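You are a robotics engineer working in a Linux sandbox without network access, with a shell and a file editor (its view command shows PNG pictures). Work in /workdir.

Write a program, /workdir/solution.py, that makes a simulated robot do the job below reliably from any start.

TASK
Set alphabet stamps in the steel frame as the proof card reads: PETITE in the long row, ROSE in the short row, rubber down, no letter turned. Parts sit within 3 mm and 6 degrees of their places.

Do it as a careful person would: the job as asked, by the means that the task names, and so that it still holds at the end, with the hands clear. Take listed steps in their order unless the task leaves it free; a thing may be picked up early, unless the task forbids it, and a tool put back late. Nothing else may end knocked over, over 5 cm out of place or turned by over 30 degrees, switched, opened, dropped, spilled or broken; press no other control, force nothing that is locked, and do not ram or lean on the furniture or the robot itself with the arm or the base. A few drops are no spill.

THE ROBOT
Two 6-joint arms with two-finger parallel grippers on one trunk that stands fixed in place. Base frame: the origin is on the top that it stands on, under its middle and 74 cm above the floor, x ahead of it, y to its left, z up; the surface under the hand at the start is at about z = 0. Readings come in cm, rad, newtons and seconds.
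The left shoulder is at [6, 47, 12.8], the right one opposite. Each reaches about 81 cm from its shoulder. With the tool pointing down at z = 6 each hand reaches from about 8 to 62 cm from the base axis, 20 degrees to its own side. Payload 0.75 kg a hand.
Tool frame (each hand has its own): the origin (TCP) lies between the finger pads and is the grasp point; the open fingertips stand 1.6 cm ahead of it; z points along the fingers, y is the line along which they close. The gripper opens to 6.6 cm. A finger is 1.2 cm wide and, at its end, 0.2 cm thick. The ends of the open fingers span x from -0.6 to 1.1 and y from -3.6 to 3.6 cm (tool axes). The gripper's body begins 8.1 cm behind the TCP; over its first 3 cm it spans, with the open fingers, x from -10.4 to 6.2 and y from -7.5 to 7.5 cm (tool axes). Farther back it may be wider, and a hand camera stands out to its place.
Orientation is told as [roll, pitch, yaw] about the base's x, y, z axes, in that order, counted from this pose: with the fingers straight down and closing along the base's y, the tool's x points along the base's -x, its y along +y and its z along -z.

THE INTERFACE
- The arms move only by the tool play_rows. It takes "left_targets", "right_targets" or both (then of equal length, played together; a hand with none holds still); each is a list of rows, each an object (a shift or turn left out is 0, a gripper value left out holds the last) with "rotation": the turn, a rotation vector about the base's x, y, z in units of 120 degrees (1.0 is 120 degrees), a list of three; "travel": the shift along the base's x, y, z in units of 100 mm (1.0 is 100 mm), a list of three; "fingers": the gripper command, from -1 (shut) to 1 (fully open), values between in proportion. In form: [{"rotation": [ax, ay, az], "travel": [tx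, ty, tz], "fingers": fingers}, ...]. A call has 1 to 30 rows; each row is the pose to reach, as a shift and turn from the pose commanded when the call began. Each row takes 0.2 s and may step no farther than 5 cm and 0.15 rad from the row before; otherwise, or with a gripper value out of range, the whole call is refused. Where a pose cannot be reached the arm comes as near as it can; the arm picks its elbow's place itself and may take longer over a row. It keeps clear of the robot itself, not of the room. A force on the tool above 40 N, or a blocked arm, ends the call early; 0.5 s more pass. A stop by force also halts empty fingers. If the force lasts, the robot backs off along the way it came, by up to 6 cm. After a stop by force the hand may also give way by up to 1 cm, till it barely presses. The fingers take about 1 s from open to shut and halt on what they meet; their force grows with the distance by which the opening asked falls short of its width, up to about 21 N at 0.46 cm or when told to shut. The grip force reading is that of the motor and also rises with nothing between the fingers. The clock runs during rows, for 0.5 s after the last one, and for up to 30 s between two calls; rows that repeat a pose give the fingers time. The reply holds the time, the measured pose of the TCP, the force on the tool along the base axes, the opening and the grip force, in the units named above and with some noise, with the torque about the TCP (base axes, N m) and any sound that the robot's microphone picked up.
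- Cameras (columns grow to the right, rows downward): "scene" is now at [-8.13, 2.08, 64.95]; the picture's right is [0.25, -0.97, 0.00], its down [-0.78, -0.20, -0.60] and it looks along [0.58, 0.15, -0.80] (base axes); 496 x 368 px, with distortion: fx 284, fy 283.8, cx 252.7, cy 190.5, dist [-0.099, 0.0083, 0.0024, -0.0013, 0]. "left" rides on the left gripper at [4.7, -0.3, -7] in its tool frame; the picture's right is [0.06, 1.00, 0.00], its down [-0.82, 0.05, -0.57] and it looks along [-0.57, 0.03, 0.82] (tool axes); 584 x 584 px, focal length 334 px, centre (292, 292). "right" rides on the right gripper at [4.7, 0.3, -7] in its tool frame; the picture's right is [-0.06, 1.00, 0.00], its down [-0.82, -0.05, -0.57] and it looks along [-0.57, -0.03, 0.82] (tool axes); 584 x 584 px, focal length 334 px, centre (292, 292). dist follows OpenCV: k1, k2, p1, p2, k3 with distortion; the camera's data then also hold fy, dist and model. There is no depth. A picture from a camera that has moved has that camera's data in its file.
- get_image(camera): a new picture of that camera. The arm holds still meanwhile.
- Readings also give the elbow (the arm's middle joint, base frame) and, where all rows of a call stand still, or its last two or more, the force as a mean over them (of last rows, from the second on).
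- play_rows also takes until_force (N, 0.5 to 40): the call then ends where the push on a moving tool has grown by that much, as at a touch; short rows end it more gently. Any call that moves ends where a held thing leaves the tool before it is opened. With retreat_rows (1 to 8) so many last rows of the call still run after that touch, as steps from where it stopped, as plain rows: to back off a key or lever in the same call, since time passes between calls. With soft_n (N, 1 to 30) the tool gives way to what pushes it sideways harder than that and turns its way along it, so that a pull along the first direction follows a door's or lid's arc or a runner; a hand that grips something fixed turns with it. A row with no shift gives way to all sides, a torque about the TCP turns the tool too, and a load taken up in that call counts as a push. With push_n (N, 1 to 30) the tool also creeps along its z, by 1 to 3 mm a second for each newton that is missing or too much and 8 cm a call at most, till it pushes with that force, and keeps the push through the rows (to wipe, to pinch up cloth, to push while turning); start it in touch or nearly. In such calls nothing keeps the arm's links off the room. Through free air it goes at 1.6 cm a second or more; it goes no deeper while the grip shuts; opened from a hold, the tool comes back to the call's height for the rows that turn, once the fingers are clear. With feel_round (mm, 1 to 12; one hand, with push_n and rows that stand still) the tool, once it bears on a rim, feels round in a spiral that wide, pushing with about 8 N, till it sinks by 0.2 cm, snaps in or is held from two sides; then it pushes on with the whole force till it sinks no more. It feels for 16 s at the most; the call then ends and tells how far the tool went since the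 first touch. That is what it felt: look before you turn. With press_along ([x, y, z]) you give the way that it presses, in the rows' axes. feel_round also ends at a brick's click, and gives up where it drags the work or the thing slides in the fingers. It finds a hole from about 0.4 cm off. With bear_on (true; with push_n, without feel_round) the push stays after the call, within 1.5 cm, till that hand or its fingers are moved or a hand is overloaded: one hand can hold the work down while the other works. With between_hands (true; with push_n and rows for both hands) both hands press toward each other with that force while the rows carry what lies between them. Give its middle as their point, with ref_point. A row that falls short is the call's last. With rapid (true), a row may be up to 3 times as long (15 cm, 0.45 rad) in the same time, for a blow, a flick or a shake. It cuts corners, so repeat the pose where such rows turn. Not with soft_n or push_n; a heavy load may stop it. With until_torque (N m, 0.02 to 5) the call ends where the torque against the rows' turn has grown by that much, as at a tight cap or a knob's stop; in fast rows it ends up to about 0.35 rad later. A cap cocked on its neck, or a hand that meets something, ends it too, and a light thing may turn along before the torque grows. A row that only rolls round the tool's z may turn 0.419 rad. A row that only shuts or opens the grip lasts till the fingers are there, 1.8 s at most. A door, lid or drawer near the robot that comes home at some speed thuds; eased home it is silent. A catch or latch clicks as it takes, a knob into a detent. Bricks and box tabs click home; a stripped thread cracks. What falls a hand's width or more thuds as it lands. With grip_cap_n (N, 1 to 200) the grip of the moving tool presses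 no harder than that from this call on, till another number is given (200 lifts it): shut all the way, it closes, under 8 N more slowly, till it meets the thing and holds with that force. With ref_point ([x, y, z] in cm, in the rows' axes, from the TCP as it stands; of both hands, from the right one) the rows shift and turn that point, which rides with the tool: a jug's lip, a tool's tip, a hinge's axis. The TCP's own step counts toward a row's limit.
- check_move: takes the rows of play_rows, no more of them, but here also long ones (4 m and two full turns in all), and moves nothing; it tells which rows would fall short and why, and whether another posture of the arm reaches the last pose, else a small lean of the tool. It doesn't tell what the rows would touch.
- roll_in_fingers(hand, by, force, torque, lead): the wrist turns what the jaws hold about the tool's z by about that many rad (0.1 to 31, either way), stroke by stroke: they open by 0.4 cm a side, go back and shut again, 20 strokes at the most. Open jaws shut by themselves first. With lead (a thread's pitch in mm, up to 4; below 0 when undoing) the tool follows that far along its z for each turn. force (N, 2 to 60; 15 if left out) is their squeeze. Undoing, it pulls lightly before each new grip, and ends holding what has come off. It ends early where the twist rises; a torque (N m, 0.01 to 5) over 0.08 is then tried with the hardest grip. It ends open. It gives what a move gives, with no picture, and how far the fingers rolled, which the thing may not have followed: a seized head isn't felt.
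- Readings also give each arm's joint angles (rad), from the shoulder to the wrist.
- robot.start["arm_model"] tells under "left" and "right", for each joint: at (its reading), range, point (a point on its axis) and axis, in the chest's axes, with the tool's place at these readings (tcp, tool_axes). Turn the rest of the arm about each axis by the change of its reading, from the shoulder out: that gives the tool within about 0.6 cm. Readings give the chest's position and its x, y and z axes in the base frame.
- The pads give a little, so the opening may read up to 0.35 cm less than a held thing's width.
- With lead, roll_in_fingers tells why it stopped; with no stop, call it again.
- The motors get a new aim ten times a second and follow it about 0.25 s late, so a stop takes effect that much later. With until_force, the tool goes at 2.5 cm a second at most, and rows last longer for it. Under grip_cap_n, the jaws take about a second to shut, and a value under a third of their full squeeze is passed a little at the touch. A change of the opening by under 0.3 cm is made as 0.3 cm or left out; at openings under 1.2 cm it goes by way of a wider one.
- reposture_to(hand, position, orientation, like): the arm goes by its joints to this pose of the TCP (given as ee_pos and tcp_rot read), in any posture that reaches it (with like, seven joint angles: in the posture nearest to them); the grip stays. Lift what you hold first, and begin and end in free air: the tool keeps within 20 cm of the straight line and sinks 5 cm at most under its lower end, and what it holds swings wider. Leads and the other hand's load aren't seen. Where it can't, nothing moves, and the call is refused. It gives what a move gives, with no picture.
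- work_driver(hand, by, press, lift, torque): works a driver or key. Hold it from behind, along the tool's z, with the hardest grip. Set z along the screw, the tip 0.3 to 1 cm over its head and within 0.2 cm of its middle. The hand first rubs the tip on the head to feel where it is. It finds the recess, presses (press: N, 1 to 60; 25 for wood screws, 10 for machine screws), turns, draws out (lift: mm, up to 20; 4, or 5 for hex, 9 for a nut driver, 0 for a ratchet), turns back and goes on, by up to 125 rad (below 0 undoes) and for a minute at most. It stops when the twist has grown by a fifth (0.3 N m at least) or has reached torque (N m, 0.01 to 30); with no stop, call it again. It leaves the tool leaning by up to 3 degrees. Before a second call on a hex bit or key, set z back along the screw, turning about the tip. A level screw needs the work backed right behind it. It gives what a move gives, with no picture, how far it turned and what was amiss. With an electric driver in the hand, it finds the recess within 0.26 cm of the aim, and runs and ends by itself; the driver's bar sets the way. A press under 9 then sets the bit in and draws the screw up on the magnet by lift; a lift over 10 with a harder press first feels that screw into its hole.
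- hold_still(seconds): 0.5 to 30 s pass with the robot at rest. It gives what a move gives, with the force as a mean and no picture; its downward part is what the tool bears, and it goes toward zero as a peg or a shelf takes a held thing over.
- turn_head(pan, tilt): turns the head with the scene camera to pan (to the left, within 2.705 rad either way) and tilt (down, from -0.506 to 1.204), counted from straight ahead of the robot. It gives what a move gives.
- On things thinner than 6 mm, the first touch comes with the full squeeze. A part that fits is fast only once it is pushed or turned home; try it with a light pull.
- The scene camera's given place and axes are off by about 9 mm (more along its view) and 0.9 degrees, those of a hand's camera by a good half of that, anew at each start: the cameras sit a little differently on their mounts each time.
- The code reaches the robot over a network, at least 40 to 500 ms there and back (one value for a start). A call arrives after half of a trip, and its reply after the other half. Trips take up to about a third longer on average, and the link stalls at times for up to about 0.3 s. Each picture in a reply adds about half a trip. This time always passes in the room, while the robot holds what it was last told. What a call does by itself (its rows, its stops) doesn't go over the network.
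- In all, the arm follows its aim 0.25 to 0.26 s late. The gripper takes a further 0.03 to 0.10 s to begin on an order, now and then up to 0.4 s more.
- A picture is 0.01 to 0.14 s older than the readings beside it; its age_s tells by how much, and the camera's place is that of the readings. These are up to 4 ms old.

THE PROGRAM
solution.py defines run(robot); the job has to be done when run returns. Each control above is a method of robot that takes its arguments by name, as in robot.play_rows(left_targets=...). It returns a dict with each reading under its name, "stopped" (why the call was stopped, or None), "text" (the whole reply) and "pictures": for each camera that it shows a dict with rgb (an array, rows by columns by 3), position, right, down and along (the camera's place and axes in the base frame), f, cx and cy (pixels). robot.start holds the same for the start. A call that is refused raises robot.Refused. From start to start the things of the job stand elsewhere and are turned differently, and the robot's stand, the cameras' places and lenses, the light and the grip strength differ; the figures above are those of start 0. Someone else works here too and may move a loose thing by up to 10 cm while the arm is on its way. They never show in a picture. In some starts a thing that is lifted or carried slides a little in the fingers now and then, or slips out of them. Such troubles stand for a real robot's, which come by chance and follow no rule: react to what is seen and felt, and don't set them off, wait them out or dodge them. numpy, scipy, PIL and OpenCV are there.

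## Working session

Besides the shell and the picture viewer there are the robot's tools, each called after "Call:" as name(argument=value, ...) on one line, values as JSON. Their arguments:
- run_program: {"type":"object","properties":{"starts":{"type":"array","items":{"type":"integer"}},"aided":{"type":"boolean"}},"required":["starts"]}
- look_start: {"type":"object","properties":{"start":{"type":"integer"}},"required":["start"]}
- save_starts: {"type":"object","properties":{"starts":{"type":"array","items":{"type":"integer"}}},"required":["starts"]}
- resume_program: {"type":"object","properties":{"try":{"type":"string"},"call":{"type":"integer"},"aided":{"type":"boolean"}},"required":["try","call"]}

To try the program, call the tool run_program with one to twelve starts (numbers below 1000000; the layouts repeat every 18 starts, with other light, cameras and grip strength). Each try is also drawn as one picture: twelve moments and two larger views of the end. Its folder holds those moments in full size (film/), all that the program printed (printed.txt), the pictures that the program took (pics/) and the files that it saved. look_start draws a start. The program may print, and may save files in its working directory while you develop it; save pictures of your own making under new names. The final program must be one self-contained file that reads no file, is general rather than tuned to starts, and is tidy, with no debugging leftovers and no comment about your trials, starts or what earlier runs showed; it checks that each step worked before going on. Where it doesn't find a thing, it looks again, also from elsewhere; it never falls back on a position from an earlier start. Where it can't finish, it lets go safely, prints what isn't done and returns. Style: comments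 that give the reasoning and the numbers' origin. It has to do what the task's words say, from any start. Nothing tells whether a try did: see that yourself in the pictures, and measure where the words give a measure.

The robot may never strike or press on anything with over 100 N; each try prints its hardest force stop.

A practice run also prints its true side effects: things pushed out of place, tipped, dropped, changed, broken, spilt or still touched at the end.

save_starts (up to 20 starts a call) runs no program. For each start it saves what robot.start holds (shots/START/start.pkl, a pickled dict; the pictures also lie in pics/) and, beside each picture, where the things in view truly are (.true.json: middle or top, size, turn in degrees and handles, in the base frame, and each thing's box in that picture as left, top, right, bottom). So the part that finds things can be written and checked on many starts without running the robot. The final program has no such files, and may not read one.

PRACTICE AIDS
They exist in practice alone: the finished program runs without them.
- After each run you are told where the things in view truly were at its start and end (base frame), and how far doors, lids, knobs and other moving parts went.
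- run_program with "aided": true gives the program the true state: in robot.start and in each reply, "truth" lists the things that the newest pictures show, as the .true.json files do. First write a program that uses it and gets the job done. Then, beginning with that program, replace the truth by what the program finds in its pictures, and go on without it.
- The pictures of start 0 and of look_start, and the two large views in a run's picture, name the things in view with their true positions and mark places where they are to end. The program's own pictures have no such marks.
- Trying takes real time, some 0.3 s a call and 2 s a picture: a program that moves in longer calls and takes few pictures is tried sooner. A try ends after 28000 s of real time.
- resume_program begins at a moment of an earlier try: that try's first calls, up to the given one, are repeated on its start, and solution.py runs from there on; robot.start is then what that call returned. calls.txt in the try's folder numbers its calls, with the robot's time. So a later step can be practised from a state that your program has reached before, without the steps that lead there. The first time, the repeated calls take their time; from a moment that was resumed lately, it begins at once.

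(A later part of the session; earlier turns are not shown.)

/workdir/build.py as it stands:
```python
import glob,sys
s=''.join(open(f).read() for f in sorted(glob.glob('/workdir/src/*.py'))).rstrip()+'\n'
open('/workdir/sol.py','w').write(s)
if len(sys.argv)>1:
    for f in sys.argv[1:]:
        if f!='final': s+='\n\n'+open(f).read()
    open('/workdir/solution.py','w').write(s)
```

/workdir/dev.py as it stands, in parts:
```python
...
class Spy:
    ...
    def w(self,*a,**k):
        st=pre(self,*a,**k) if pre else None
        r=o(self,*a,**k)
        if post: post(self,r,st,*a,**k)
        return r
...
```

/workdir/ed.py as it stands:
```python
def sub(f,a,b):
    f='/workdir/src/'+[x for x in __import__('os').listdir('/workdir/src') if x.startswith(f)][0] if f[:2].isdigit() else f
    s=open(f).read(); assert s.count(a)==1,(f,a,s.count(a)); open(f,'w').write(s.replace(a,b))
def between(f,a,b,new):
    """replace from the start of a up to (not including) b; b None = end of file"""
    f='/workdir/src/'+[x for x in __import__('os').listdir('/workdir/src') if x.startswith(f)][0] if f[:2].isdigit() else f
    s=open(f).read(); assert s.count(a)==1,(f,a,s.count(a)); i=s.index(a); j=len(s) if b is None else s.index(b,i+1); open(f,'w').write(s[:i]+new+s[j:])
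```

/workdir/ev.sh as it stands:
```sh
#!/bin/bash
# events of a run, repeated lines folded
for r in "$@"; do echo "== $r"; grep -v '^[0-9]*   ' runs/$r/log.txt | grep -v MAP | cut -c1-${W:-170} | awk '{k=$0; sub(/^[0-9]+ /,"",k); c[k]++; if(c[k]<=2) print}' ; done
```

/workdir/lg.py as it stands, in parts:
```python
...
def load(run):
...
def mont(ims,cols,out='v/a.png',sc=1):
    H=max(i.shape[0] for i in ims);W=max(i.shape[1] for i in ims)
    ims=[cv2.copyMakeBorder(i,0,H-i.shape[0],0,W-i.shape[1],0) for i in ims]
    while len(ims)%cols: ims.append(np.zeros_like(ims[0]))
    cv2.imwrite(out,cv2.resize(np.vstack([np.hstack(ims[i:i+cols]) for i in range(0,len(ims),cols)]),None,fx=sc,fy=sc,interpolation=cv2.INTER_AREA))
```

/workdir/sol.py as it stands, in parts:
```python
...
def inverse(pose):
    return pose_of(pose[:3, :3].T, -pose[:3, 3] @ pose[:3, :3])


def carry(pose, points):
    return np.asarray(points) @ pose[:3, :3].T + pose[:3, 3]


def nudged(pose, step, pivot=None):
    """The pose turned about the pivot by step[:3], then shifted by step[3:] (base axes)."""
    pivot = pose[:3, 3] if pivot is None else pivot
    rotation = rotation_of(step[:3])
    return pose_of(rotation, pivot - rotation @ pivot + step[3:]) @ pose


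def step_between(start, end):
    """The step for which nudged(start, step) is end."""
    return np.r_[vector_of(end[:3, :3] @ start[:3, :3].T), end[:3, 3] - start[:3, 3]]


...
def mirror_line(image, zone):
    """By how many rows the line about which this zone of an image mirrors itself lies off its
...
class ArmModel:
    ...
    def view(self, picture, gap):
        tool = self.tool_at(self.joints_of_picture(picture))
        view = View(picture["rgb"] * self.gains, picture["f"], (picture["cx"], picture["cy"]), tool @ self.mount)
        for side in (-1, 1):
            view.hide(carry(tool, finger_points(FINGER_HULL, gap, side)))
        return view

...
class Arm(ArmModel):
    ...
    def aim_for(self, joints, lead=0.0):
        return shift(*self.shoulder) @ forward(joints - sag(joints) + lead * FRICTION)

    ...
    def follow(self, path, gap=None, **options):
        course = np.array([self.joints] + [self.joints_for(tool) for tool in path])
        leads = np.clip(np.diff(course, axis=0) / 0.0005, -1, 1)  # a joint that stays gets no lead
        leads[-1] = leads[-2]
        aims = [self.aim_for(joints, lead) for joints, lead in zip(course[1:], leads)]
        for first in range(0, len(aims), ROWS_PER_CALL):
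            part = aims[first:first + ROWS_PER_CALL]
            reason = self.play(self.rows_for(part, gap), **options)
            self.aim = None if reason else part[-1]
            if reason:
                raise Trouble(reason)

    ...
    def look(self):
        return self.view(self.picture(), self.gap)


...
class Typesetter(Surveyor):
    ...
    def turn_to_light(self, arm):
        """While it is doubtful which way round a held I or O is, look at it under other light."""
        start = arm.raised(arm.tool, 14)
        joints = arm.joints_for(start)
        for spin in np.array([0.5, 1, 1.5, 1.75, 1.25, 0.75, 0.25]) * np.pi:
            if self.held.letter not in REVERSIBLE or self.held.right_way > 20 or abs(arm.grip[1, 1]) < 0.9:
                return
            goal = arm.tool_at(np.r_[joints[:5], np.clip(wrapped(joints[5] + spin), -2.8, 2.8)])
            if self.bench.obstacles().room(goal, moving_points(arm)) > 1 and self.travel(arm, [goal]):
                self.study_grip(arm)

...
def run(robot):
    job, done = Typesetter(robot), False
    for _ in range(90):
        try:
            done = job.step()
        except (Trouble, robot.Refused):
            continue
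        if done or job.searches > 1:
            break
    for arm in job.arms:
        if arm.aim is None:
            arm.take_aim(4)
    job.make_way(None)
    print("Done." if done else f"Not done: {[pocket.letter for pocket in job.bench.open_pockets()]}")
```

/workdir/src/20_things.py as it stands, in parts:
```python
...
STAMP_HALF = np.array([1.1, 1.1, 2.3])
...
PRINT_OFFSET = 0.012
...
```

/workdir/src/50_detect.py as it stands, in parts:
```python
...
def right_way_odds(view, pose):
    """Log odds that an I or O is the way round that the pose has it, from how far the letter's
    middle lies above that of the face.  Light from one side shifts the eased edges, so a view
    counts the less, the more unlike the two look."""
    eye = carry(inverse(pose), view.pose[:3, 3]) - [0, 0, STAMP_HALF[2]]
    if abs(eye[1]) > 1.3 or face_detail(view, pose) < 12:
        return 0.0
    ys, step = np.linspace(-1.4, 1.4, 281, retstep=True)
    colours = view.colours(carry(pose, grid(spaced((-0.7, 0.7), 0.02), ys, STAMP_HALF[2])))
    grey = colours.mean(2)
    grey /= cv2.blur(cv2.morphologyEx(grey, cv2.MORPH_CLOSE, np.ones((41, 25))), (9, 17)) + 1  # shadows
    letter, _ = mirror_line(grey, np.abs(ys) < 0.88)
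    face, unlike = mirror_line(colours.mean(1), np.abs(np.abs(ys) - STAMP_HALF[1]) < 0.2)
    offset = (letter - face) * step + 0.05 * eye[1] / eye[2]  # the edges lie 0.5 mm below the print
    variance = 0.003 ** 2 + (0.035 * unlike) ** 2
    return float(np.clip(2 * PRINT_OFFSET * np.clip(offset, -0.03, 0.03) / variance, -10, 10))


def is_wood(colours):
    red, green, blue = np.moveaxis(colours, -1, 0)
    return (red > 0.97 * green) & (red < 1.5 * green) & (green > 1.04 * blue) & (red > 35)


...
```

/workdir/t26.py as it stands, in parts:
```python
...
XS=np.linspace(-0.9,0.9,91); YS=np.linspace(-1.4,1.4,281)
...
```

Call:
run_program(starts=[12,16,19,22,23,24], aided=true)

```text
start 12: the program ran to its end; ended at 693 s after 589 calls; force stops 0; side effects: none; picture: runs/016_start12/film.png
truly, at the start (base frame, cm): steel stamp frame middle [29.4, 17.0, 1.8], turned -90.0 degrees; letter p stamp middle [38.0, 32.0, 2.9], turned 90.0 degrees; letter e stamp middle [42.9, -16.5, 2.9], turned -79.0 degrees; letter t stamp middle [36.2, 47.5, 2.9], turned 24.0 degrees; letter i stamp middle [35.9, -3.7, 2.9], turned 96.0 degrees; letter t stamp middle [41.2, 46.3, 2.9], turned 107.0 degrees; letter e stamp middle [37.2, -16.7, 2.9], turned -8.0 degrees; letter r stamp middle [17.6, 39.2, 1.1], turned -76.0 degrees; letter o stamp middle [21.2, -6.0, 2.9], turned 109.0 degrees; letter s stamp middle [44.3, 38.7, 2.9], turned -30.0 degrees; letter e stamp middle [43.8, -12.1, 2.9], turned 13.0 degrees; letter c stamp middle [32.0, 2.0, 2.9], turned 170.0 degrees; green craft board middle [35.0, 17.0, 0.3], turned -90.0 degrees; proof card middle [45.1, 17.0, 6.8], turned -90.0 degrees; letter q stamp middle [26.0, -4.0, 2.9],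 turned 89.0 degrees; letter l stamp middle [26.0, 32.0, 2.9], turned 7.0 degrees
truly, at the end (base frame, cm): steel stamp frame middle [29.4, 17.0, 1.8], turned -90.0 degrees; letter p stamp middle [32.9, 23.5, 3.7], turned -90.0 degrees; letter e stamp middle [32.9, 10.6, 3.7], turned -90.0 degrees; letter t stamp middle [32.9, 18.3, 3.7], turned -90.0 degrees; letter i stamp middle [32.9, 15.8, 3.7], turned -90.0 degrees; letter t stamp middle [32.9, 13.1, 3.7], turned -90.0 degrees; letter e stamp middle [32.9, 20.9, 3.7], turned -90.0 degrees; letter r stamp middle [27.1, 20.9, 3.7], turned -90.0 degrees; letter o stamp middle [27.1, 18.3, 3.7], turned -90.0 degrees; letter s stamp middle [27.1, 15.7, 3.7], turned -90.0 degrees; letter e stamp middle [27.1, 13.2, 3.7], turned -90.0 degrees; keepsake box middle [34.5, -45.0, 2.4], turned -90.0 degrees; letter f stamp middle [32.0, 38.0, 2.9], turned 84.0 degrees; letter b stamp middle [26.0, 38.0, 2.9], turned 81.0 degrees; letter l stamp middle [26.0, 32.0, 2.9], turned 7.0 degrees; keepsake lid middle [59.0, -45.0, 1.9], turned -90.0 degrees
Done.

start 16: the program ran to its end; ended at 705 s after 553 calls; force stops 0; side effects: none; picture: runs/016_start16/film.png
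truly, at the start (base frame, cm): steel stamp frame middle [29.4, 7.0, 1.8], turned -90.0 degrees; letter p stamp middle [40.4, 24.2, 2.9], turned 107.0 degrees; letter e stamp middle [33.9, 19.9, 2.9], turned 126.0 degrees; letter t stamp middle [42.8, 32.5, 2.9], turned -123.0 degrees; letter i stamp middle [36.8, -11.2, 2.9], turned 35.0 degrees; letter t stamp middle [16.6, 23.2, 1.1], turned 93.0 degrees; letter e stamp middle [34.0, -25.8, 2.9], turned 40.0 degrees; letter r stamp middle [16.9, 37.1, 2.3], turned 59.0 degrees; letter o stamp middle [22.6, -21.6, 2.9], turned 36.0 degrees; letter s stamp middle [38.0, 28.0, 2.9], turned -90.0 degrees; letter e stamp middle [44.4, -22.3, 2.9], turned -69.0 degrees; letter q stamp middle [26.0, -14.0, 2.9], turned 89.0 degrees; letter c stamp middle [32.0, -8.0, 2.9], turned 170.0 degrees; green craft board middle [35.0, 7.0, 0.3], turned -90.0 degrees; letter l stamp middle [26.0, 22.0, 2.9], turned 7.0 degrees; proof card middle [45.1, 7.0, 6.8], turned -90.0 degrees
truly, at the end (base frame, cm): steel stamp frame middle [29.4, 7.0, 1.8], turned -90.0 degrees; letter p stamp middle [32.9, 13.5, 3.7], turned -90.0 degrees; letter e stamp middle [32.9, 10.9, 3.7], turned -90.0 degrees; letter t stamp middle [32.9, 8.3, 3.7], turned -90.0 degrees; letter i stamp middle [32.9, 5.7, 3.7], turned -90.0 degrees; letter t stamp middle [32.9, 3.1, 3.7], turned -90.0 degrees; letter e stamp middle [27.1, 3.1, 3.7], turned -90.0 degrees; letter r stamp middle [27.1, 10.9, 3.7], turned -90.0 degrees; letter o stamp middle [27.1, 8.3, 3.7], turned -90.0 degrees; letter s stamp middle [27.1, 5.7, 3.7], turned -90.0 degrees; letter e stamp middle [32.9, 0.5, 3.7], turned -90.0 degrees; keepsake box middle [34.5, -55.0, 2.4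], turned -90.0 degrees; letter f stamp middle [32.0, 28.0, 2.9], turned 84.0 degrees; letter b stamp middle [26.0, 28.0, 2.9], turned 81.0 degrees; letter l stamp middle [26.0, 22.0, 2.9], turned 7.0 degrees; keepsake lid middle [59.0, -55.0, 1.9], turned -90.0 degrees
Done.

start 19: the program ran to its end; ended at 591 s after 551 calls; force stops 0; side effects: none; picture: runs/016_start19/film.png
truly, at the start (base frame, cm): steel stamp frame middle [29.4, -3.0, 1.8], turned -90.0 degrees; letter p stamp middle [38.0, 12.0, 2.9], turned 90.0 degrees; letter e stamp middle [47.2, -25.5, 2.9], turned 123.0 degrees; letter t stamp middle [40.8, 26.6, 2.9], turned 28.0 degrees; letter i stamp middle [43.4, -16.8, 2.9], turned 165.0 degrees; letter t stamp middle [20.6, 12.2, 2.9], turned -37.0 degrees; letter e stamp middle [37.5, -25.0, 2.9], turned 64.0 degrees; letter r stamp middle [18.0, 33.4, 2.3], turned 77.0 degrees; letter o stamp middle [16.2, -26.9, 2.3], turned 73.0 degrees; letter s stamp middle [45.1, 14.8, 2.9], turned -51.0 degrees; letter e stamp middle [21.5, -21.6, 2.9], turned -9.0 degrees; napkin middle [54.9, 58.5, 2.5], its own corners [[57.9, 67.7, 0.2], [52.7, 61.9, 1.0], [56.8, 46.8, 0.0], [61.9, 49.4, 4.8]], 18% lying open; letter q stamp middle [26.0, -24.0, 2.9], turned 89.0 degrees; letter f stamp middle [32.0, 18.0, 2.9], turned 84.0 degrees; letter c stamp middle [32.0, -18.0, 2.9], turned 170.0 degrees; letter b stamp middle [26.0, 18.0, 2.9], turned 81.0 degrees
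truly, at the end (base frame, cm): steel stamp frame middle [29.4, -3.0, 1.8], turned -90.0 degrees; letter p stamp middle [32.9, 3.5, 3.7], turned -90.0 degrees; letter e stamp middle [32.9, 0.9, 3.7], turned -90.0 degrees; letter t stamp middle [32.9, -1.7, 3.7], turned -90.0 degrees; letter i stamp middle [32.9, -4.3, 3.7], turned -90.0 degrees; letter t stamp middle [32.9, -6.9, 3.7], turned -89.0 degrees; letter e stamp middle [32.9, -9.5, 3.7], turned -90.0 degrees; letter r stamp middle [27.1, 0.9, 3.7], turned -90.0 degrees; letter o stamp middle [27.1, -1.7, 3.7], turned -90.0 degrees; letter s stamp middle [27.1, -4.3, 3.7], turned -90.0 degrees; letter e stamp middle [27.1, -6.9, 3.7], turned -90.0 degrees; keepsake box middle [34.5, -65.0, 2.4], turned -90.0 degrees; letter q stamp middle [26.0, -24.0, 2.9], turned 89.0 degrees; napkin middle [54.9, 58.5, 2.5], its own corners [[57.9, 67.7, 0.2], [52.7, 61.9, 1.0], [56.8, 46.8, 0.0], [61.9, 49.4, 4.8]], 18% lying open; letter c stamp middle [32.0, -18.0, 2.9], turned 170.0 degrees; letter f stamp middle [32.0, 18.0, 2.9], turned 84.0 degrees
Done.

start 22: the program ran to its end; ended at 621 s after 458 calls; force stops 0; side effects: none; picture: runs/016_start22/film.png
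truly, at the start (base frame, cm): steel stamp frame middle [29.4, 22.0, 1.8], turned -90.0 degrees; letter p stamp middle [40.5, 42.1, 2.9], turned 43.0 degrees; letter e stamp middle [33.4, -12.6, 2.9], turned 125.0 degrees; letter t stamp middle [42.4, 56.7, 2.9], turned -145.0 degrees; letter i stamp middle [45.5, 8.1, 2.9], turned 39.0 degrees; letter t stamp middle [46.8, 44.9, 2.9], turned -167.0 degrees; letter e stamp middle [26.9, 7.1, 2.9], turned -146.0 degrees; letter r stamp middle [28.3, 55.3, 2.9], turned 168.0 degrees; letter o stamp middle [23.5, -8.9, 2.9], turned 89.0 degrees; letter s stamp middle [47.2, 38.6, 2.9], turned 140.0 degrees; letter e stamp middle [39.8, -1.9, 2.9], turned -137.0 degrees; proof card middle [45.1, 22.0, 6.8], turned -90.0 degrees; green craft board middle [35.0, 22.0, 0.3], turned -90.0 degrees; letter q stamp middle [26.0, 1.0, 2.9], turned 89.0 degrees; letter c stamp middle [32.0, 7.0, 2.9], turned 170.0 degrees; letter l stamp middle [26.0, 37.0, 2.9], turned 7.0 degrees
truly, at the end (base frame, cm): steel stamp frame middle [29.4, 22.0, 1.8], turned -90.0 degrees; letter p stamp middle [32.9, 28.5, 3.7], turned -90.0 degrees; letter e stamp middle [32.9, 15.5, 3.7], turned -89.0 degrees; letter t stamp middle [32.9, 23.3, 3.7], turned -90.0 degrees; letter i stamp middle [32.9, 20.7, 3.7], turned -89.0 degrees; letter t stamp middle [32.9, 18.1, 3.7], turned -90.0 degrees; letter e stamp middle [32.9, 25.9, 3.7], turned -90.0 degrees; letter r stamp middle [27.1, 25.9, 3.7], turned -90.0 degrees; letter o stamp middle [27.1, 23.3, 3.7], turned -90.0 degrees; letter s stamp middle [27.1, 20.7, 3.7], turned -90.0 degrees; letter e stamp middle [27.1, 18.1, 3.7], turned -90.0 degrees; letter f stamp middle [32.0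, 43.0, 2.9], turned 84.0 degrees; letter b stamp middle [26.0, 43.0, 2.9], turned 81.0 degrees; keepsake box middle [34.5, -40.0, 2.4], turned -90.0 degrees; letter l stamp middle [26.0, 37.0, 2.9], turned 7.0 degrees; proof card middle [45.1, 22.0, 6.8], turned -90.0 degrees
Done.

start 23: the program ran to its end; ended at 568 s after 549 calls; force stops 0; side effects: none; picture: runs/016_start23/film.png
truly, at the start (base frame, cm): steel stamp frame middle [28.5, 13.4, 1.8], turned -89.0 degrees; letter p stamp middle [39.2, 27.9, 2.9], turned -119.0 degrees; letter e stamp middle [35.1, -15.0, 2.9], turned 57.0 degrees; letter t stamp middle [31.2, 44.0, 2.9], turned -82.0 degrees; letter i stamp middle [43.8, -3.6, 2.9], turned 158.0 degrees; letter t stamp middle [45.9, 44.1, 2.9], turned -25.0 degrees; letter e stamp middle [39.0, -19.1, 2.9], turned 12.0 degrees; letter r stamp middle [25.5, 48.7, 2.9], turned -42.0 degrees; letter o stamp middle [16.4, -15.2, 1.1], turned 159.0 degrees; letter s stamp middle [37.3, 19.7, 2.9], turned 9.0 degrees; letter e stamp middle [33.6, -22.2, 2.9], turned 37.0 degrees; napkin middle [54.9, 73.5, 2.5], its own corners [[57.9, 82.7, 0.2], [52.7, 76.9, 1.0], [56.8, 61.8, 0.0], [61.9, 64.4, 4.8]], 18% lying open; letter q stamp middle [25.6, -7.6, 2.9], turned 90.0 degrees; letter c stamp middle [31.4, -1.5, 2.9], turned 171.0 degrees; keepsake box middle [34.5, -50.0, 2.4], turned -90.0 degrees; letter f stamp middle [30.7, 34.5, 2.9], turned 85.0 degrees
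truly, at the end (base frame, cm): steel stamp frame middle [28.5, 13.4, 1.8], turned -89.0 degrees; letter p stamp middle [31.9, 20.0, 3.7], turned -89.0 degrees; letter e stamp middle [32.0, 17.4, 3.7], turned -89.0 degrees; letter t stamp middle [32.0, 14.8, 3.7], turned -89.0 degrees; letter i stamp middle [32.1, 12.2, 3.7], turned -89.0 degrees; letter t stamp middle [32.1, 9.6, 3.7], turned -88.0 degrees; letter e stamp middle [32.2, 7.0, 3.7], turned -89.0 degrees; letter r stamp middle [26.2, 17.3, 3.7], turned -89.0 degrees; letter o stamp middle [26.2, 14.7, 3.7], turned -89.0 degrees; letter s stamp middle [26.3, 12.1, 3.7], turned -89.0 degrees; letter e stamp middle [26.3, 9.5, 3.7], turned -89.0 degrees; keepsake box middle [34.5, -50.0, 2.4], turned -90.0 degrees; letter f stamp middle [30.7, 34.5, 2.9], turned 85.0 degrees; letter b stamp middle [24.7, 34.4, 2.9], turned 82.0 degrees; letter l stamp middle [24.8, 28.4, 2.9], turned 8.0 degrees; keepsake lid middle [59.0, -50.0, 1.9], turned -90.0 degrees
Done.

start 24: the program ran to its end; ended at 123 s after 340 calls; force stops 0; side effects: none; picture: runs/016_start24/film.png
truly, at the start (base frame, cm): steel stamp frame middle [28.3, 22.8, 1.8], turned -91.0 degrees; letter p stamp middle [36.6, 3.5, 2.9], turned 132.0 degrees; letter e stamp middle [32.4, -16.3, 2.3], turned -5.0 degrees; letter t stamp middle [45.8, 47.5, 2.9], turned 17.0 degrees; letter i stamp middle [41.0, 8.6, 2.9], turned -147.0 degrees; letter t stamp middle [36.7, 63.8, 1.1], turned 179.0 degrees; letter e stamp middle [33.6, -7.0, 2.9], turned 116.0 degrees; letter r stamp middle [20.0, 47.1, 2.9], turned -135.0 degrees; letter o stamp middle [22.4, -12.8, 2.9], turned 107.0 degrees; letter s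 stamp middle [44.4, 41.5, 2.9], turned 121.0 degrees; letter e stamp middle [20.4, 2.1, 2.9], turned 17.0 degrees; proof card middle [44.0, 22.7, 6.8], turned -91.0 degrees; green craft board middle [33.9, 22.8, 0.3], turned -91.0 degrees; letter c stamp middle [30.8, 7.8, 2.9], turned 169.0 degrees; letter q stamp middle [24.7, 1.9, 2.9], turned 89.0 degrees; letter l stamp middle [25.1, 37.9, 2.9], turned 7.0 degrees
truly, at the end (base frame, cm): steel stamp frame middle [28.3, 22.8, 1.8], turned -91.0 degrees; letter p stamp middle [36.6, 3.5, 2.9], turned 132.0 degrees; letter e stamp middle [32.4, -16.3, 2.3], turned -5.0 degrees; letter t stamp middle [45.8, 47.5, 2.9], turned 17.0 degrees; letter i stamp middle [41.0, 8.6, 2.9], turned -147.0 degrees; letter t stamp middle [36.7, 63.8, 1.1], turned 179.0 degrees; letter e stamp middle [33.6, -7.0, 2.9], turned 116.0 degrees; letter r stamp middle [20.0, 47.1, 2.9], turned -135.0 degrees; letter o stamp middle [22.4, -12.8, 2.9], turned 107.0 degrees; letter s stamp middle [44.4, 41.5, 2.9], turned 121.0 degrees; letter e stamp middle [20.4, 2.1, 2.9], turned 17.0 degrees; letter f stamp middle [31.2, 43.8, 2.9], turned 83.0 degrees; letter b stamp middle [25.2, 43.9, 2.9], turned 81.0 degrees; keepsake box middle [34.5, -40.0, 2.4], turned -90.0 degrees; letter l stamp middle [25.1, 37.9, 2.9], turned 7.0 degrees; proof card middle [44.0, 22.7, 6.8], turned -91.0 degrees
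Not done: ['P', 'E', 'T', 'I', 'T', 'E', 'R', 'O', 'S', 'E']
```

```bash
cd /workdir; W=260 ./ev.sh 016_start24 | head -20; for s in 12 16 19 22 23; do echo == $s; grep -E "TROUBLE|UPDATE|odds|TEXT|STOPPED|SEARCH|LOOSE|cpu" runs/016_start$s/log.txt | cut -c1-150 | sed -E 's/grip \[.*\] [0-9.]+ //' ; done
```

```text
== 016_start24
4 OVERVIEW
69 OVERVIEW
71 INSPECT None(37.0,63.4,1.1|179|88)
76 TROUBLE Refused row 1 steps farther than a row can; nothing moved ['fetch', 'approach', 'travel', 'follow', 'play', 'f', 'call', '_answer']
78 TROUBLE Refused row 1 steps farther than a row can; nothing moved ['fetch', 'approach', 'travel', 'follow', 'play', 'f', 'call', '_answer']
252 cpu 17 clock 123.4
== 12
145   left E(15.9,2.2,2.4|0|0) off [-0.5   2.42  0.92] LOOSE
236   I odds 39
241   I odds 41
323 TROUBLE Trouble the stamp has moved in the fingers ['deliver', 'insert', 'goes_in', 'foot', 'check_grip']
354 TEXT left hand out of reach, approached as far as the arm can: row 2 (row 2: the arm would meet the robot's body; short by 0.6 cm and 0.0 rad)
354 TROUBLE Trouble the arm fell short ['fetch', 'pick', 'move', 'follow']
375 TROUBLE Trouble the planned place no longer fits ['deliver']
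388   left R(14.0,5.9,1.0|-134|86) off [-0.13 -0.87 -1.33] LOOSE
416   left R(14.0,6.0,2.3|-45|0) off [0. 0. 0.] LOOSE
471   O odds 40
476   O odds 50
546   left E(16.1,2.2,2.3|0|0) off [0.82 1.65 0.15] LOOSE
589 cpu 31 clock 693.3
== 16
196   I odds 28
200   I odds 38
208   left I(16.0,-5.9,2.1|0|0) off [-0.14  0.85 -1.56] LOOSE
223   I odds 59
228   I odds 63
273   left T(14.0,6.0,2.3|135|0) off [0. 0. 0.] LOOSE
373   left R(13.9,5.9,2.2|44|0) off [-0.81 -1.16 -1.29] LOOSE
419   O odds 5
422   O odds 7
425   O odds 9
428   O odds 15
431   O odds 21
436   O odds 31
438 TROUBLE Trouble the stamp has moved in the fingers ['deliver', 'insert', 'foot', 'check_grip']
439   O odds 41
443   O odds 47
553 cpu 22 clock 705.3
== 19
246   I odds 0
251   I odds 0
253 TROUBLE Trouble the stamp has moved in the fingers ['deliver', 'set_down', 'check_grip']
254   I odds 0
258   I odds 0
266   left I(14.2,-5.9,2.2|21|0) off [ 1.68  1.48 -0.55] LOOSE
280   I odds 28
284   I odds 32
425   O odds 0
428   O odds 2
431   O odds 12
435   O odds 15
438   O odds 16
441   O odds 13
445   O odds 5
448   O odds 1
452   O odds 9
452 TROUBLE Trouble the planned place no longer fits ['deliver']
453   O odds 19
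456   O odds 17
459   O odds 20
463   O odds 22
551 cpu 19 clock 590.5
== 22
193   I odds 30
198   I odds 34
335   O odds 18
338   O odds 18
342   O odds 28
346   O odds 32
420   left E(16.0,5.9,2.2|67|0) off [ 0.21 -0.7  -1.23] LOOSE
458 cpu 17 clock 620.9
== 23
145   left E(16.1,-3.9,2.3|0|0) off [ 0.51  1.06 -0.17] LOOSE
229   I odds 3
232   I odds 8
236   I odds 9
239   I odds 7
242   I odds 8
245   I odds 9
248   I odds 10
252   I odds 12
257   I odds 13
406   O odds 0
409   O odds 0
412   O odds 0
417   O odds 0
420   O odds 0
425   O odds 0
428   O odds 0
432   O odds 0
440   left O(16.0,-6.0,2.3|-135|0) off [0. 0. 0.] LOOSE
458   O odds 21
462   O odds 31
549 cpu 19 clock 568.0
```

```bash
cd /workdir && for x in 12:323 16:438 19:253 19:452 12:375; do s=${x%:*}; n=${x#*:}; echo == $s; grep -B4 -A3 "^$n TROUBLE" runs/016_start$s/log.txt | cut -c1-130; done; sed -n 2,4p runs/016_start24/log.txt | cut -c1-600
```

```text
== 12
315     foot [-0.81  0.13 14.4 ] rot [0.4 0.4 0.1] sh 0.77 n 78 F [-1.2, -0.9, 4.6]
317     foot [ 1.47 -0.44 24.92] rot [ 0.  -0.5 -0.1] sh 0.82 n 103 F [0.0, 0.3, -4.2]
319     foot [ 0.76 -0.38 21.3 ] rot [ 0.1 -0.1 -0.1] sh 0.82 n 98 F [3.7, 7.6, 0.5]
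321     foot [ 0.52 -0.8  10.82] rot [-0.   0.1 -0.1] sh 0.72 n 64 F [0.2, 0.7, 2.3]
323 TROUBLE Trouble the stamp has moved in the fingers ['deliver', 'insert', 'goes_in', 'foot', 'check_grip']
324   grip [ 0.62 -1.49  0.04] [-1.02 -0.15  0.45] 2.06
328   grip [ 0.8   0.92 -0.2 ] [ 0.83 -0.35 -0.21] 2.06
328 INSERT E right [6.5 3.5] turn -0 cam +1
== 16
428   grip [-0.08  0.55 -0.33] [-0.23  0.24  0.42] 2.08 O odds 15
431   grip [-0.44 -0.89  0.03] [ 0.28 -0.08 -0.52] 2.08 O odds 21
436   grip [ 0.33  0.14 -0.19] [ 0.13 -0.04  0.06] 2.08 O odds 31
436 INSERT O right [-1.3 -2.3] turn -0 cam +1
438 TROUBLE Trouble the stamp has moved in the fingers ['deliver', 'insert', 'foot', 'check_grip']
439   grip [-0.13  0.97  0.18] [0.66 0.   2.04] 2.08 O odds 41
443   grip [-0.49 -0.13 -0.36] [ 0.09  0.04 -0.14] 2.08 O odds 47
443 INSERT O right [-1.3 -2.3] turn -0 cam +1
== 19
235 PICK I(43.0,-16.8,3.1|164|0) right gap 3.4 pitch 0 lean 0
246   grip [-0.01  0.53  0.29] [-0.    0.13 -0.04] 2.08 I odds 0
251   grip [-0.07  0.36 -0.2 ] [0.09 0.1  0.21] 2.08 I odds 0
251 SETDOWN [14.  -6.   2.3] lean 1
253 TROUBLE Trouble the stamp has moved in the fingers ['deliver', 'set_down', 'check_grip']
254   grip [-0.1  -0.41  0.01] [ 0.25 -0.16 11.73] 2.16 I odds 0
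258   grip [0.49 0.1  0.01] [ 0.23  0.02 -0.37] 2.08 I odds 0
258 SETDOWN [14.  -6.   2.3] lean 1
== 19
441   grip [0.39 0.28 0.3 ] [ 0.33  0.05 -0.36] 2.08 O odds 13
445   grip [ 0.09 -0.05  0.17] [-0.3  -0.14  0.44] 2.08 O odds 5
448   grip [-0.45 -0.34 -0.14] [-0.1  -0.11  0.06] 2.08 O odds 1
452   grip [ -2.49   0.11 179.95] [ 0.33  0.29 -0.6 ] 2.08 O odds 9
452 TROUBLE Trouble the planned place no longer fits ['deliver']
453   grip [-0.09  0.   -0.01] [-0.    0.    0.01] 2.08 O odds 19
456   grip [0.58 0.68 0.07] [-0.19 -0.16 -0.33] 2.08 O odds 17
459   grip [-0.65 -0.17 -0.34] [0.09 0.15 3.75] 2.08 O odds 20
== 12
359   CHECK left hand would fall short: row 10, 11 (row 10: the arm would meet the robot's body; short by 0.6 cm and 0.0 rad; no c
362 PICK R(17.9,39.0,1.1|-75|90) left gap 4.4 pitch 109 lean 20
371   grip [-0.42 -9.87  0.23] [ 0.08  0.28 -3.28] 2.1
375   grip [-0.13  6.11  0.33] [-1.7  -0.07  3.34] 2.1
375 TROUBLE Trouble the planned place no longer fits ['deliver']
376   grip [0.21 1.09 0.23] [ 0.08 -0.09  0.07] 2.1
380   grip [0.09 1.69 0.18] [ 0.13 -0.01 -0.25] 2.06
380 SETDOWN [14.   6.   1.1] lean 22
69 OVERVIEW
71 MAP E(20.0,2.0,2.9|16|0) P(36.1,3.3,2.9|133|0) I(40.5,8.2,3.1|-147|0) O(21.7,-12.9,3.0|105|0) E(32.9,-7.3,3.2|113|0) Q(24.3,1.7,3.0|87|0) C(30.4,7.6,2.9|168|0) S(44.4,41.0,3.1|118|0) T(45.9,47.0,3.0|15|0) E(31.7,-16.7,2.1|-4|3) L(25.1,37.7,2.9|4|0) F(31.1,43.5,3.0|81|0) B(25.2,43.7,2.9|78|0) R(20.1,46.9,3.1|-134|0) None(37.0,63.4,1.1|179|88) [28.14 22.63]
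71 INSPECT None(37.0,63.4,1.1|179|88)
```

```bash
cd /workdir && export OMP_NUM_THREADS=1 OPENBLAS_NUM_THREADS=1 && python3 t26.py io2.pkl 016_start12 016_start16 016_start19 016_start22 016_start23 && cat > t29.py <<'E'
import sys,lg
a=sys.argv; sys.argv=['',a[1]]
exec(open('t28.py').read())
ims=[]
for d,r in zip(D,R):
    if d['run'][9:]+d['L'] in a[2:] and 'insert' not in d['by']:
        im=np.ascontiguousarray(np.clip(d['im'][::-1,:,::-1]*200/np.percentile(d['im'],85),0,255).astype(np.uint8)); im=cv2.resize(im,(120,281))
        cv2.putText(im,'%s %.1f'%(d['kind'][0],d['eye'][1]),(2,12),0,0.45,(0,255,255),1); cv2.putText(im,'%.0f %.2f'%(r[3]+50*r[2],r[4]),(2,275),0,0.45,(0,255,255),1); ims.append(im)
lg.mont(ims,14)
E
python3 t29.py io2.pkl 19O 23I
```

```text
[ 15.22  17.39 -51.38] 0.024862075224518776 [(0, 0, nan), (0.07, 7, 2.5), (0.12, 28, 10.3), (0.2, 35, 16.1), (0.3, 18, 16.8), (0.4, 39, 190.3), (0.6, 10, 7873.6)]
016_start12 I p10 p10 p10 h5 h6
016_start12 O p10 p7 p9 p10 h10 h10
016_start16 I p8 p4 p3 h10 h10 h10 p3 p9 h7 h8
016_start16 O p-0 p4 h4 h4 h5 h10 h10 h10 h10 h10
016_start19 I p10 p0 p-0 h10 h7
016_start19 O p3 p10 h-10 h-4 h-10 h-4 h-3 h5 h10 h9 h10 h10 h-3 h6 h3
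016_start22 I p10 p8 p7 h3 h8
016_start22 O p10 p-0 p-0 h-3 h-1 h10 h10
016_start23 I p-1 p4 p2 h-5 h7 h3 h3 h2
016_start23 O h-0 h-0 h10 h0 h10 p9 p-0 p0 p0 h10 h10
numpy/_core/fromnumeric.py:3860: RuntimeWarning: Mean of empty slice.
  return _methods._mean(a, axis=axis, dtype=dtype,
numpy/_core/_methods.py:144: RuntimeWarning: invalid value encountered in scalar divide
  ret = ret.dtype.type(ret / rcount)
```

View /workdir/v/a.png

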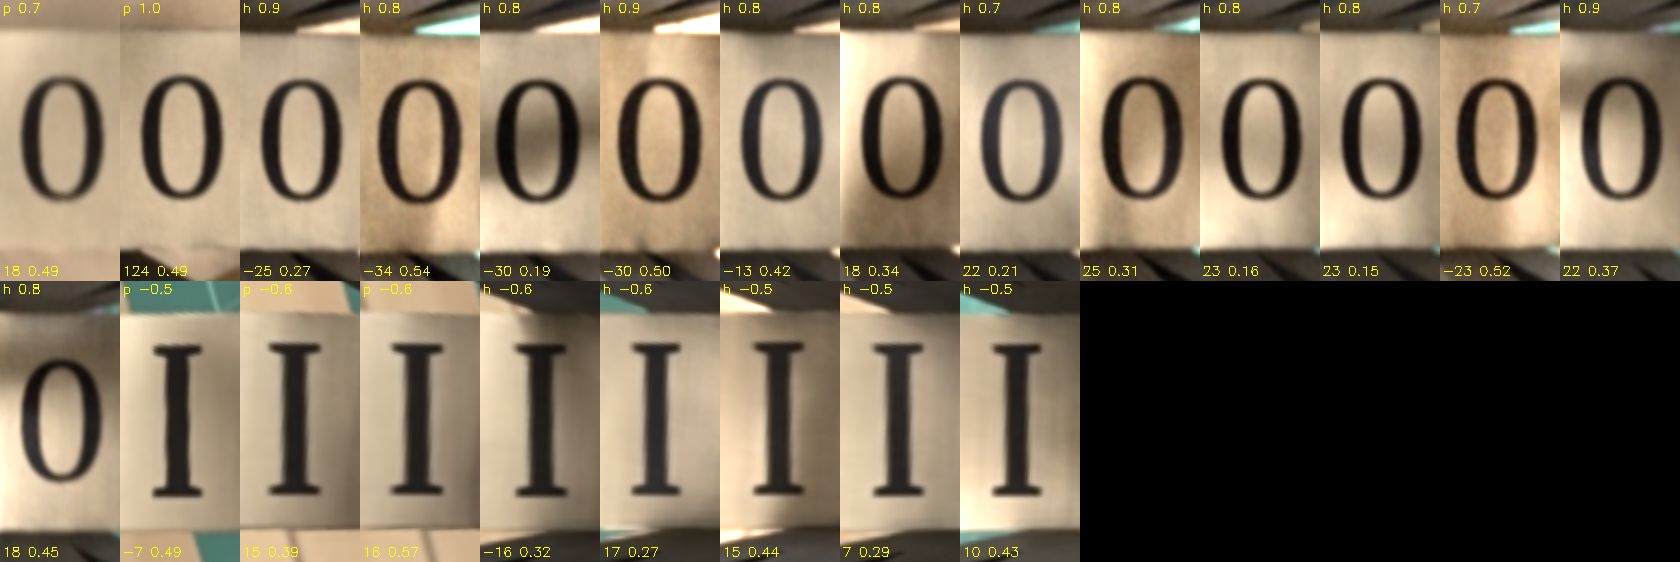

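```bash
cd /workdir && export OMP_NUM_THREADS=1 OPENBLAS_NUM_THREADS=1 && cat > t28.py <<'E'
import pickle,numpy as np,cv2,itertools,sys,glob
from t26 import XS,YS
from sol import mirror_line
np.set_printoptions(precision=2,suppress=True,linewidth=220)
D=sum([pickle.load(open(f,'rb')) for f in sorted(glob.glob('io*.pkl'))],[])
D=[d for d in D if abs(d['eye'][1])<1.3 and (d['eye'][2]-2.3)/np.linalg.norm(d['eye']-[0,0,2.3])>0.3]
def glyph(im):
    g=im[:,np.abs(XS)<0.7].mean(2); g=g/(cv2.blur(cv2.morphologyEx(g,cv2.MORPH_CLOSE,np.ones((41,25))),(9,17))+1)
    return mirror_line(g,np.abs(YS)<0.88)[0]
G=np.array([glyph(d['im']) for d in D]); par=np.array([50*d['eye'][1]/(d['eye'][2]-2.3) for d in D]); mu=np.array([13 if d['L']=='I' else 18 for d in D])
keep=np.array(['insert' not in d['by'] for d in D])
def report(name,off,var,show=False):
    ev=np.clip(2*12*np.clip(off,-30,30)/var,-10,10)*(np.abs(off)<45)
    sums=[(k,[e for d,e in g]) for k,g in itertools.groupby([(d,e) for d,e,k in zip(D,ev,keep) if k],key=lambda d:(d[0]['run'],d[0]['L']))]
    print(name,'mean ev %.2f  neg sum %.1f  worst %.1f wrms %.1f'%(ev.mean(),ev[ev<0].sum(),ev.min(),np.sqrt((np.clip(off-mu,-50,50)**2/var).sum()/(1/var).sum())),'min means',np.sort([np.mean(s) for k,s in sums])[:4])
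    if show:
        for k,s in sums: print(*k,*['%.0f'%e for e in s])
if __name__=='__main__':
  for zw in (0.2,0.13):
   for f,fn in (('lin',lambda p:p),('sqrt',np.sqrt),('chroma',lambda p:p+3*(p-p.mean(2,keepdims=True)*p[np.abs(np.abs(YS)-0.92)<0.05].mean((0,1))/p[np.abs(np.abs(YS)-0.92)<0.05].mean()))):
    for ns,xr in ((1,0.7),(7,0.7),(9,0.9)):
        M=np.array([[mirror_line(s.mean(1),np.abs(np.abs(YS)-1.1)<zw) for s in np.array_split(np.roll(fn(np.maximum(d['im'],0)),-int(round(np.clip(g,-9,9))),0)[:,np.abs(XS)<xr],ns,1)] for d,g in zip(D,G)])
        o=np.clip(10*(G[:,None]-M[...,0])+par[:,None],-200,200); v=9+(35*M[...,1])**2; w=1/v**2; w/=w.sum(1,keepdims=True)
        m=(w*o).sum(1); report(f'{zw} {f} {ns}',m,(w*(v+(o-m[:,None])**2)).sum(1))
E
python3 t28.py
```

```text
0.2 lin 1 mean ev 4.36  neg sum -49.5  worst -10.0 wrms 20.6 min means [1.15 1.42 1.64 2.  ]
0.2 lin 7 mean ev 4.91  neg sum -7.0  worst -2.2 wrms 19.3 min means [1.14 2.   2.56 3.32]
0.2 lin 9 mean ev 4.66  neg sum -7.4  worst -2.8 wrms 18.9 min means [0.   1.12 2.48 2.82]
0.2 sqrt 1 mean ev 4.52  neg sum -46.2  worst -7.7 wrms 20.9 min means [1.45 1.96 2.12 2.28]
0.2 sqrt 7 mean ev 4.82  neg sum -5.6  worst -2.1 wrms 19.1 min means [1.07 2.   2.56 3.  ]
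0.2 sqrt 9 mean ev 4.68  neg sum -6.2  worst -2.1 wrms 18.5 min means [0.   1.05 2.45 2.51]
0.2 chroma 1 mean ev 4.61  neg sum -28.8  worst -10.0 wrms 19.0 min means [0.74 1.44 1.79 1.92]
0.2 chroma 7 mean ev 5.17  neg sum -5.0  worst -2.4 wrms 18.6 min means [0.   1.14 2.57 3.17]
0.2 chroma 9 mean ev 4.90  neg sum -4.9  worst -2.5 wrms 17.9 min means [0.01 1.12 2.48 2.79]
0.13 lin 1 mean ev 4.25  neg sum -43.7  worst -10.0 wrms 20.3 min means [1.26 1.44 1.47 1.67]
0.13 lin 7 mean ev 5.03  neg sum -7.5  worst -2.6 wrms 19.4 min means [1.17 2.   2.42 2.69]
0.13 lin 9 mean ev 5.00  neg sum -7.9  worst -2.8 wrms 19.0 min means [0.   1.13 2.2  2.62]
0.13 sqrt 1 mean ev 4.47  neg sum -37.0  worst -8.1 wrms 20.5 min means [1.18 1.48 1.98 2.13]
0.13 sqrt 7 mean ev 4.95  neg sum -7.6  worst -3.1 wrms 19.2 min means [1.1  2.   2.33 2.64]
0.13 sqrt 9 mean ev 4.98  neg sum -8.2  worst -2.9 wrms 18.6 min means [0.   1.06 2.09 2.59]
0.13 chroma 1 mean ev 4.51  neg sum -25.3  worst -10.0 wrms 18.8 min means [0.8  1.46 1.64 2.  ]
0.13 chroma 7 mean ev 5.13  neg sum -5.8  worst -2.8 wrms 18.6 min means [-0.01  1.18  2.18  2.71]
0.13 chroma 9 mean ev 5.10  neg sum -5.9  worst -2.6 wrms 17.9 min means [0.03 1.13 2.02 2.63]
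```

```bash
cd /workdir && export OMP_NUM_THREADS=1 OPENBLAS_NUM_THREADS=1 && cat > t29.py <<'E'
from t28 import *
zw,ns,xr=0.16,7,0.7
M=np.array([[mirror_line(s.mean(1),np.abs(np.abs(YS)-1.1)<zw) for s in np.array_split(d['im'][:,np.abs(XS)<xr],ns,1)] for d,g in zip(D,G)])
o=np.clip(10*(G[:,None]-M[...,0])+par[:,None],-200,200); v=9+(35*M[...,1])**2; w=1/v**2; w/=w.sum(1,keepdims=True)
m=(w*o).sum(1); var=(w*(v+(o-m[:,None])**2)).sum(1); report('x',m,var,True)
for d,a,b,u in zip(D,m,var,mu):
    if abs(a-u)>3*b**.5: print(d['run'],d['L'],d['n'],d['kind'],d['eye'],round(a),round(b**.5))
E
python3 t29.py | head -60
```

```text
x mean ev 4.95  neg sum -5.9  worst -0.9 wrms 4.5 min means [1.79 2.   2.72 2.87]
012_start0 I 3 2 1 3 -1 -1 4 4
012_start0 O 6 3 9 6
012_start2 I 5 0 1 0 1 1 1 0 0 8 10 1 7
012_start2 O 6 7 6 7 2 10 8 5
013_start0 I 4 1 2 1 7
013_start0 O 7 0 4 8 9
013_start3 I 5 1 3 4
013_start3 O 10 5 3 0 10
013_start7 I 5 5 7 4
013_start7 O 2 0 0 0 10 10
015_start7 I 2 3 9 4 8 5
015_start7 O 1 -0 0 10 10
015_start12 I 10 8 10 0 4 4 2
015_start13 I 4 10 10 10 10 10 10 10 10 3 2 4 7 7 7
015_start13 O 5 3 9 3 8 4
015_start16 I 8 2 8 -0
015_start16 O -0 2 2 2 9 10
016_start12 I 10 10 9 0 2
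016_start12 O 10 5 9 10 5 10
016_start16 I 6 2 2 5 8 6 0 4 3 4
016_start16 O -0 2 9 4 4 3 9 10 9 5
016_start19 I 10 1 0 1 2
016_start19 O 2 0 4 5 2 8 4 1 6 7 10 10 6 5 1
016_start22 I 8 6 10 3 2
016_start22 O 9 1 0 1 1 6 1
016_start23 I -1 5 4 0 1 1 4 0
016_start23 O 6 0 0 0 6 10
```

```bash
cd /workdir && export OMP_NUM_THREADS=1 OPENBLAS_NUM_THREADS=1 && cat > e2.py <<'E'
from ed import *
between('50','''    middle lies above that of the face.''','''    eye = carry(inverse(pose), view.pose[:3, 3]) - [0''','''    middle lies above that of the face.  Shade and background shift the face's edges, so each
    strip across it counts the less, the more unlike its two ends look."""
''')
between('50','''    face, unlike = mirror_line''','''def is_wood''','''    face, unlike = np.transpose([mirror_line(strip.mean(1), np.abs(np.abs(ys) - STAMP_HALF[1]) < 0.16)
                                 for strip in np.array_split(colours, 7, axis=1)])
    offsets = (letter - face) * step + 0.05 * eye[1] / eye[2]  # the edges lie 0.5 mm below the print
    variances = 0.003 ** 2 + (0.035 * unlike) ** 2
    offset = np.average(offsets, weights=variances ** -2)
    variance = np.average(variances + (offsets - offset) ** 2, weights=variances ** -2)
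    return float(np.clip(2 * PRINT_OFFSET * offset / variance, -10, 10)) if abs(offset) < 0.04 else 0.0


''')
sub('95','self.held.right_way > 20 or abs(arm.grip[1, 1]) < 0.9','self.held.right_way > 12 or abs(arm.grip[1, 1]) < 0.9 or arm.grip[2, 2] > -0.8')
sub('70','''        aims = [self.aim_for(joints, lead) for joints, lead in zip(course[1:], leads)]
''','''        aims, last = [], self.aim
        for joints, lead in zip(course[1:], leads):
            step = step_between(last, self.aim_for(joints, lead))
            parts = 1 + int(max(np.linalg.norm(step[:3]) / 0.145, np.linalg.norm(step[3:]) / 4.9))
            aims += [nudged(last, step * (k + 1) / parts) for k in range(parts)]
            last = aims[-1]
''')
sub('95','''    print("Done."''','''    print("Done."''')
E
python3 e2.py && python3 build.py dev.py && cat > tr.sh <<'E'
#!/bin/bash
# troubles of all starts of a run
for r in runs/$1_*; do echo "== $r"; grep -E "TROUBLE|UPDATE|TEXT|STOPPED|SEARCH|FRAME|cpu" $r/log.txt | sed -E "s/Trouble //; s/', '/>/g" | cut -c1-${W:-150} | awk '{k=$0; sub(/^[0-9]+ /,"",k); c[k]++; if(c[k]<=3) print}' | head -${H:-14}; done
E
chmod +x tr.sh; df -h . | tail -1; du -sh runs
```

```text
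/dev/vda        252G  3.5G   78G   5% /
1.9G	runs
```

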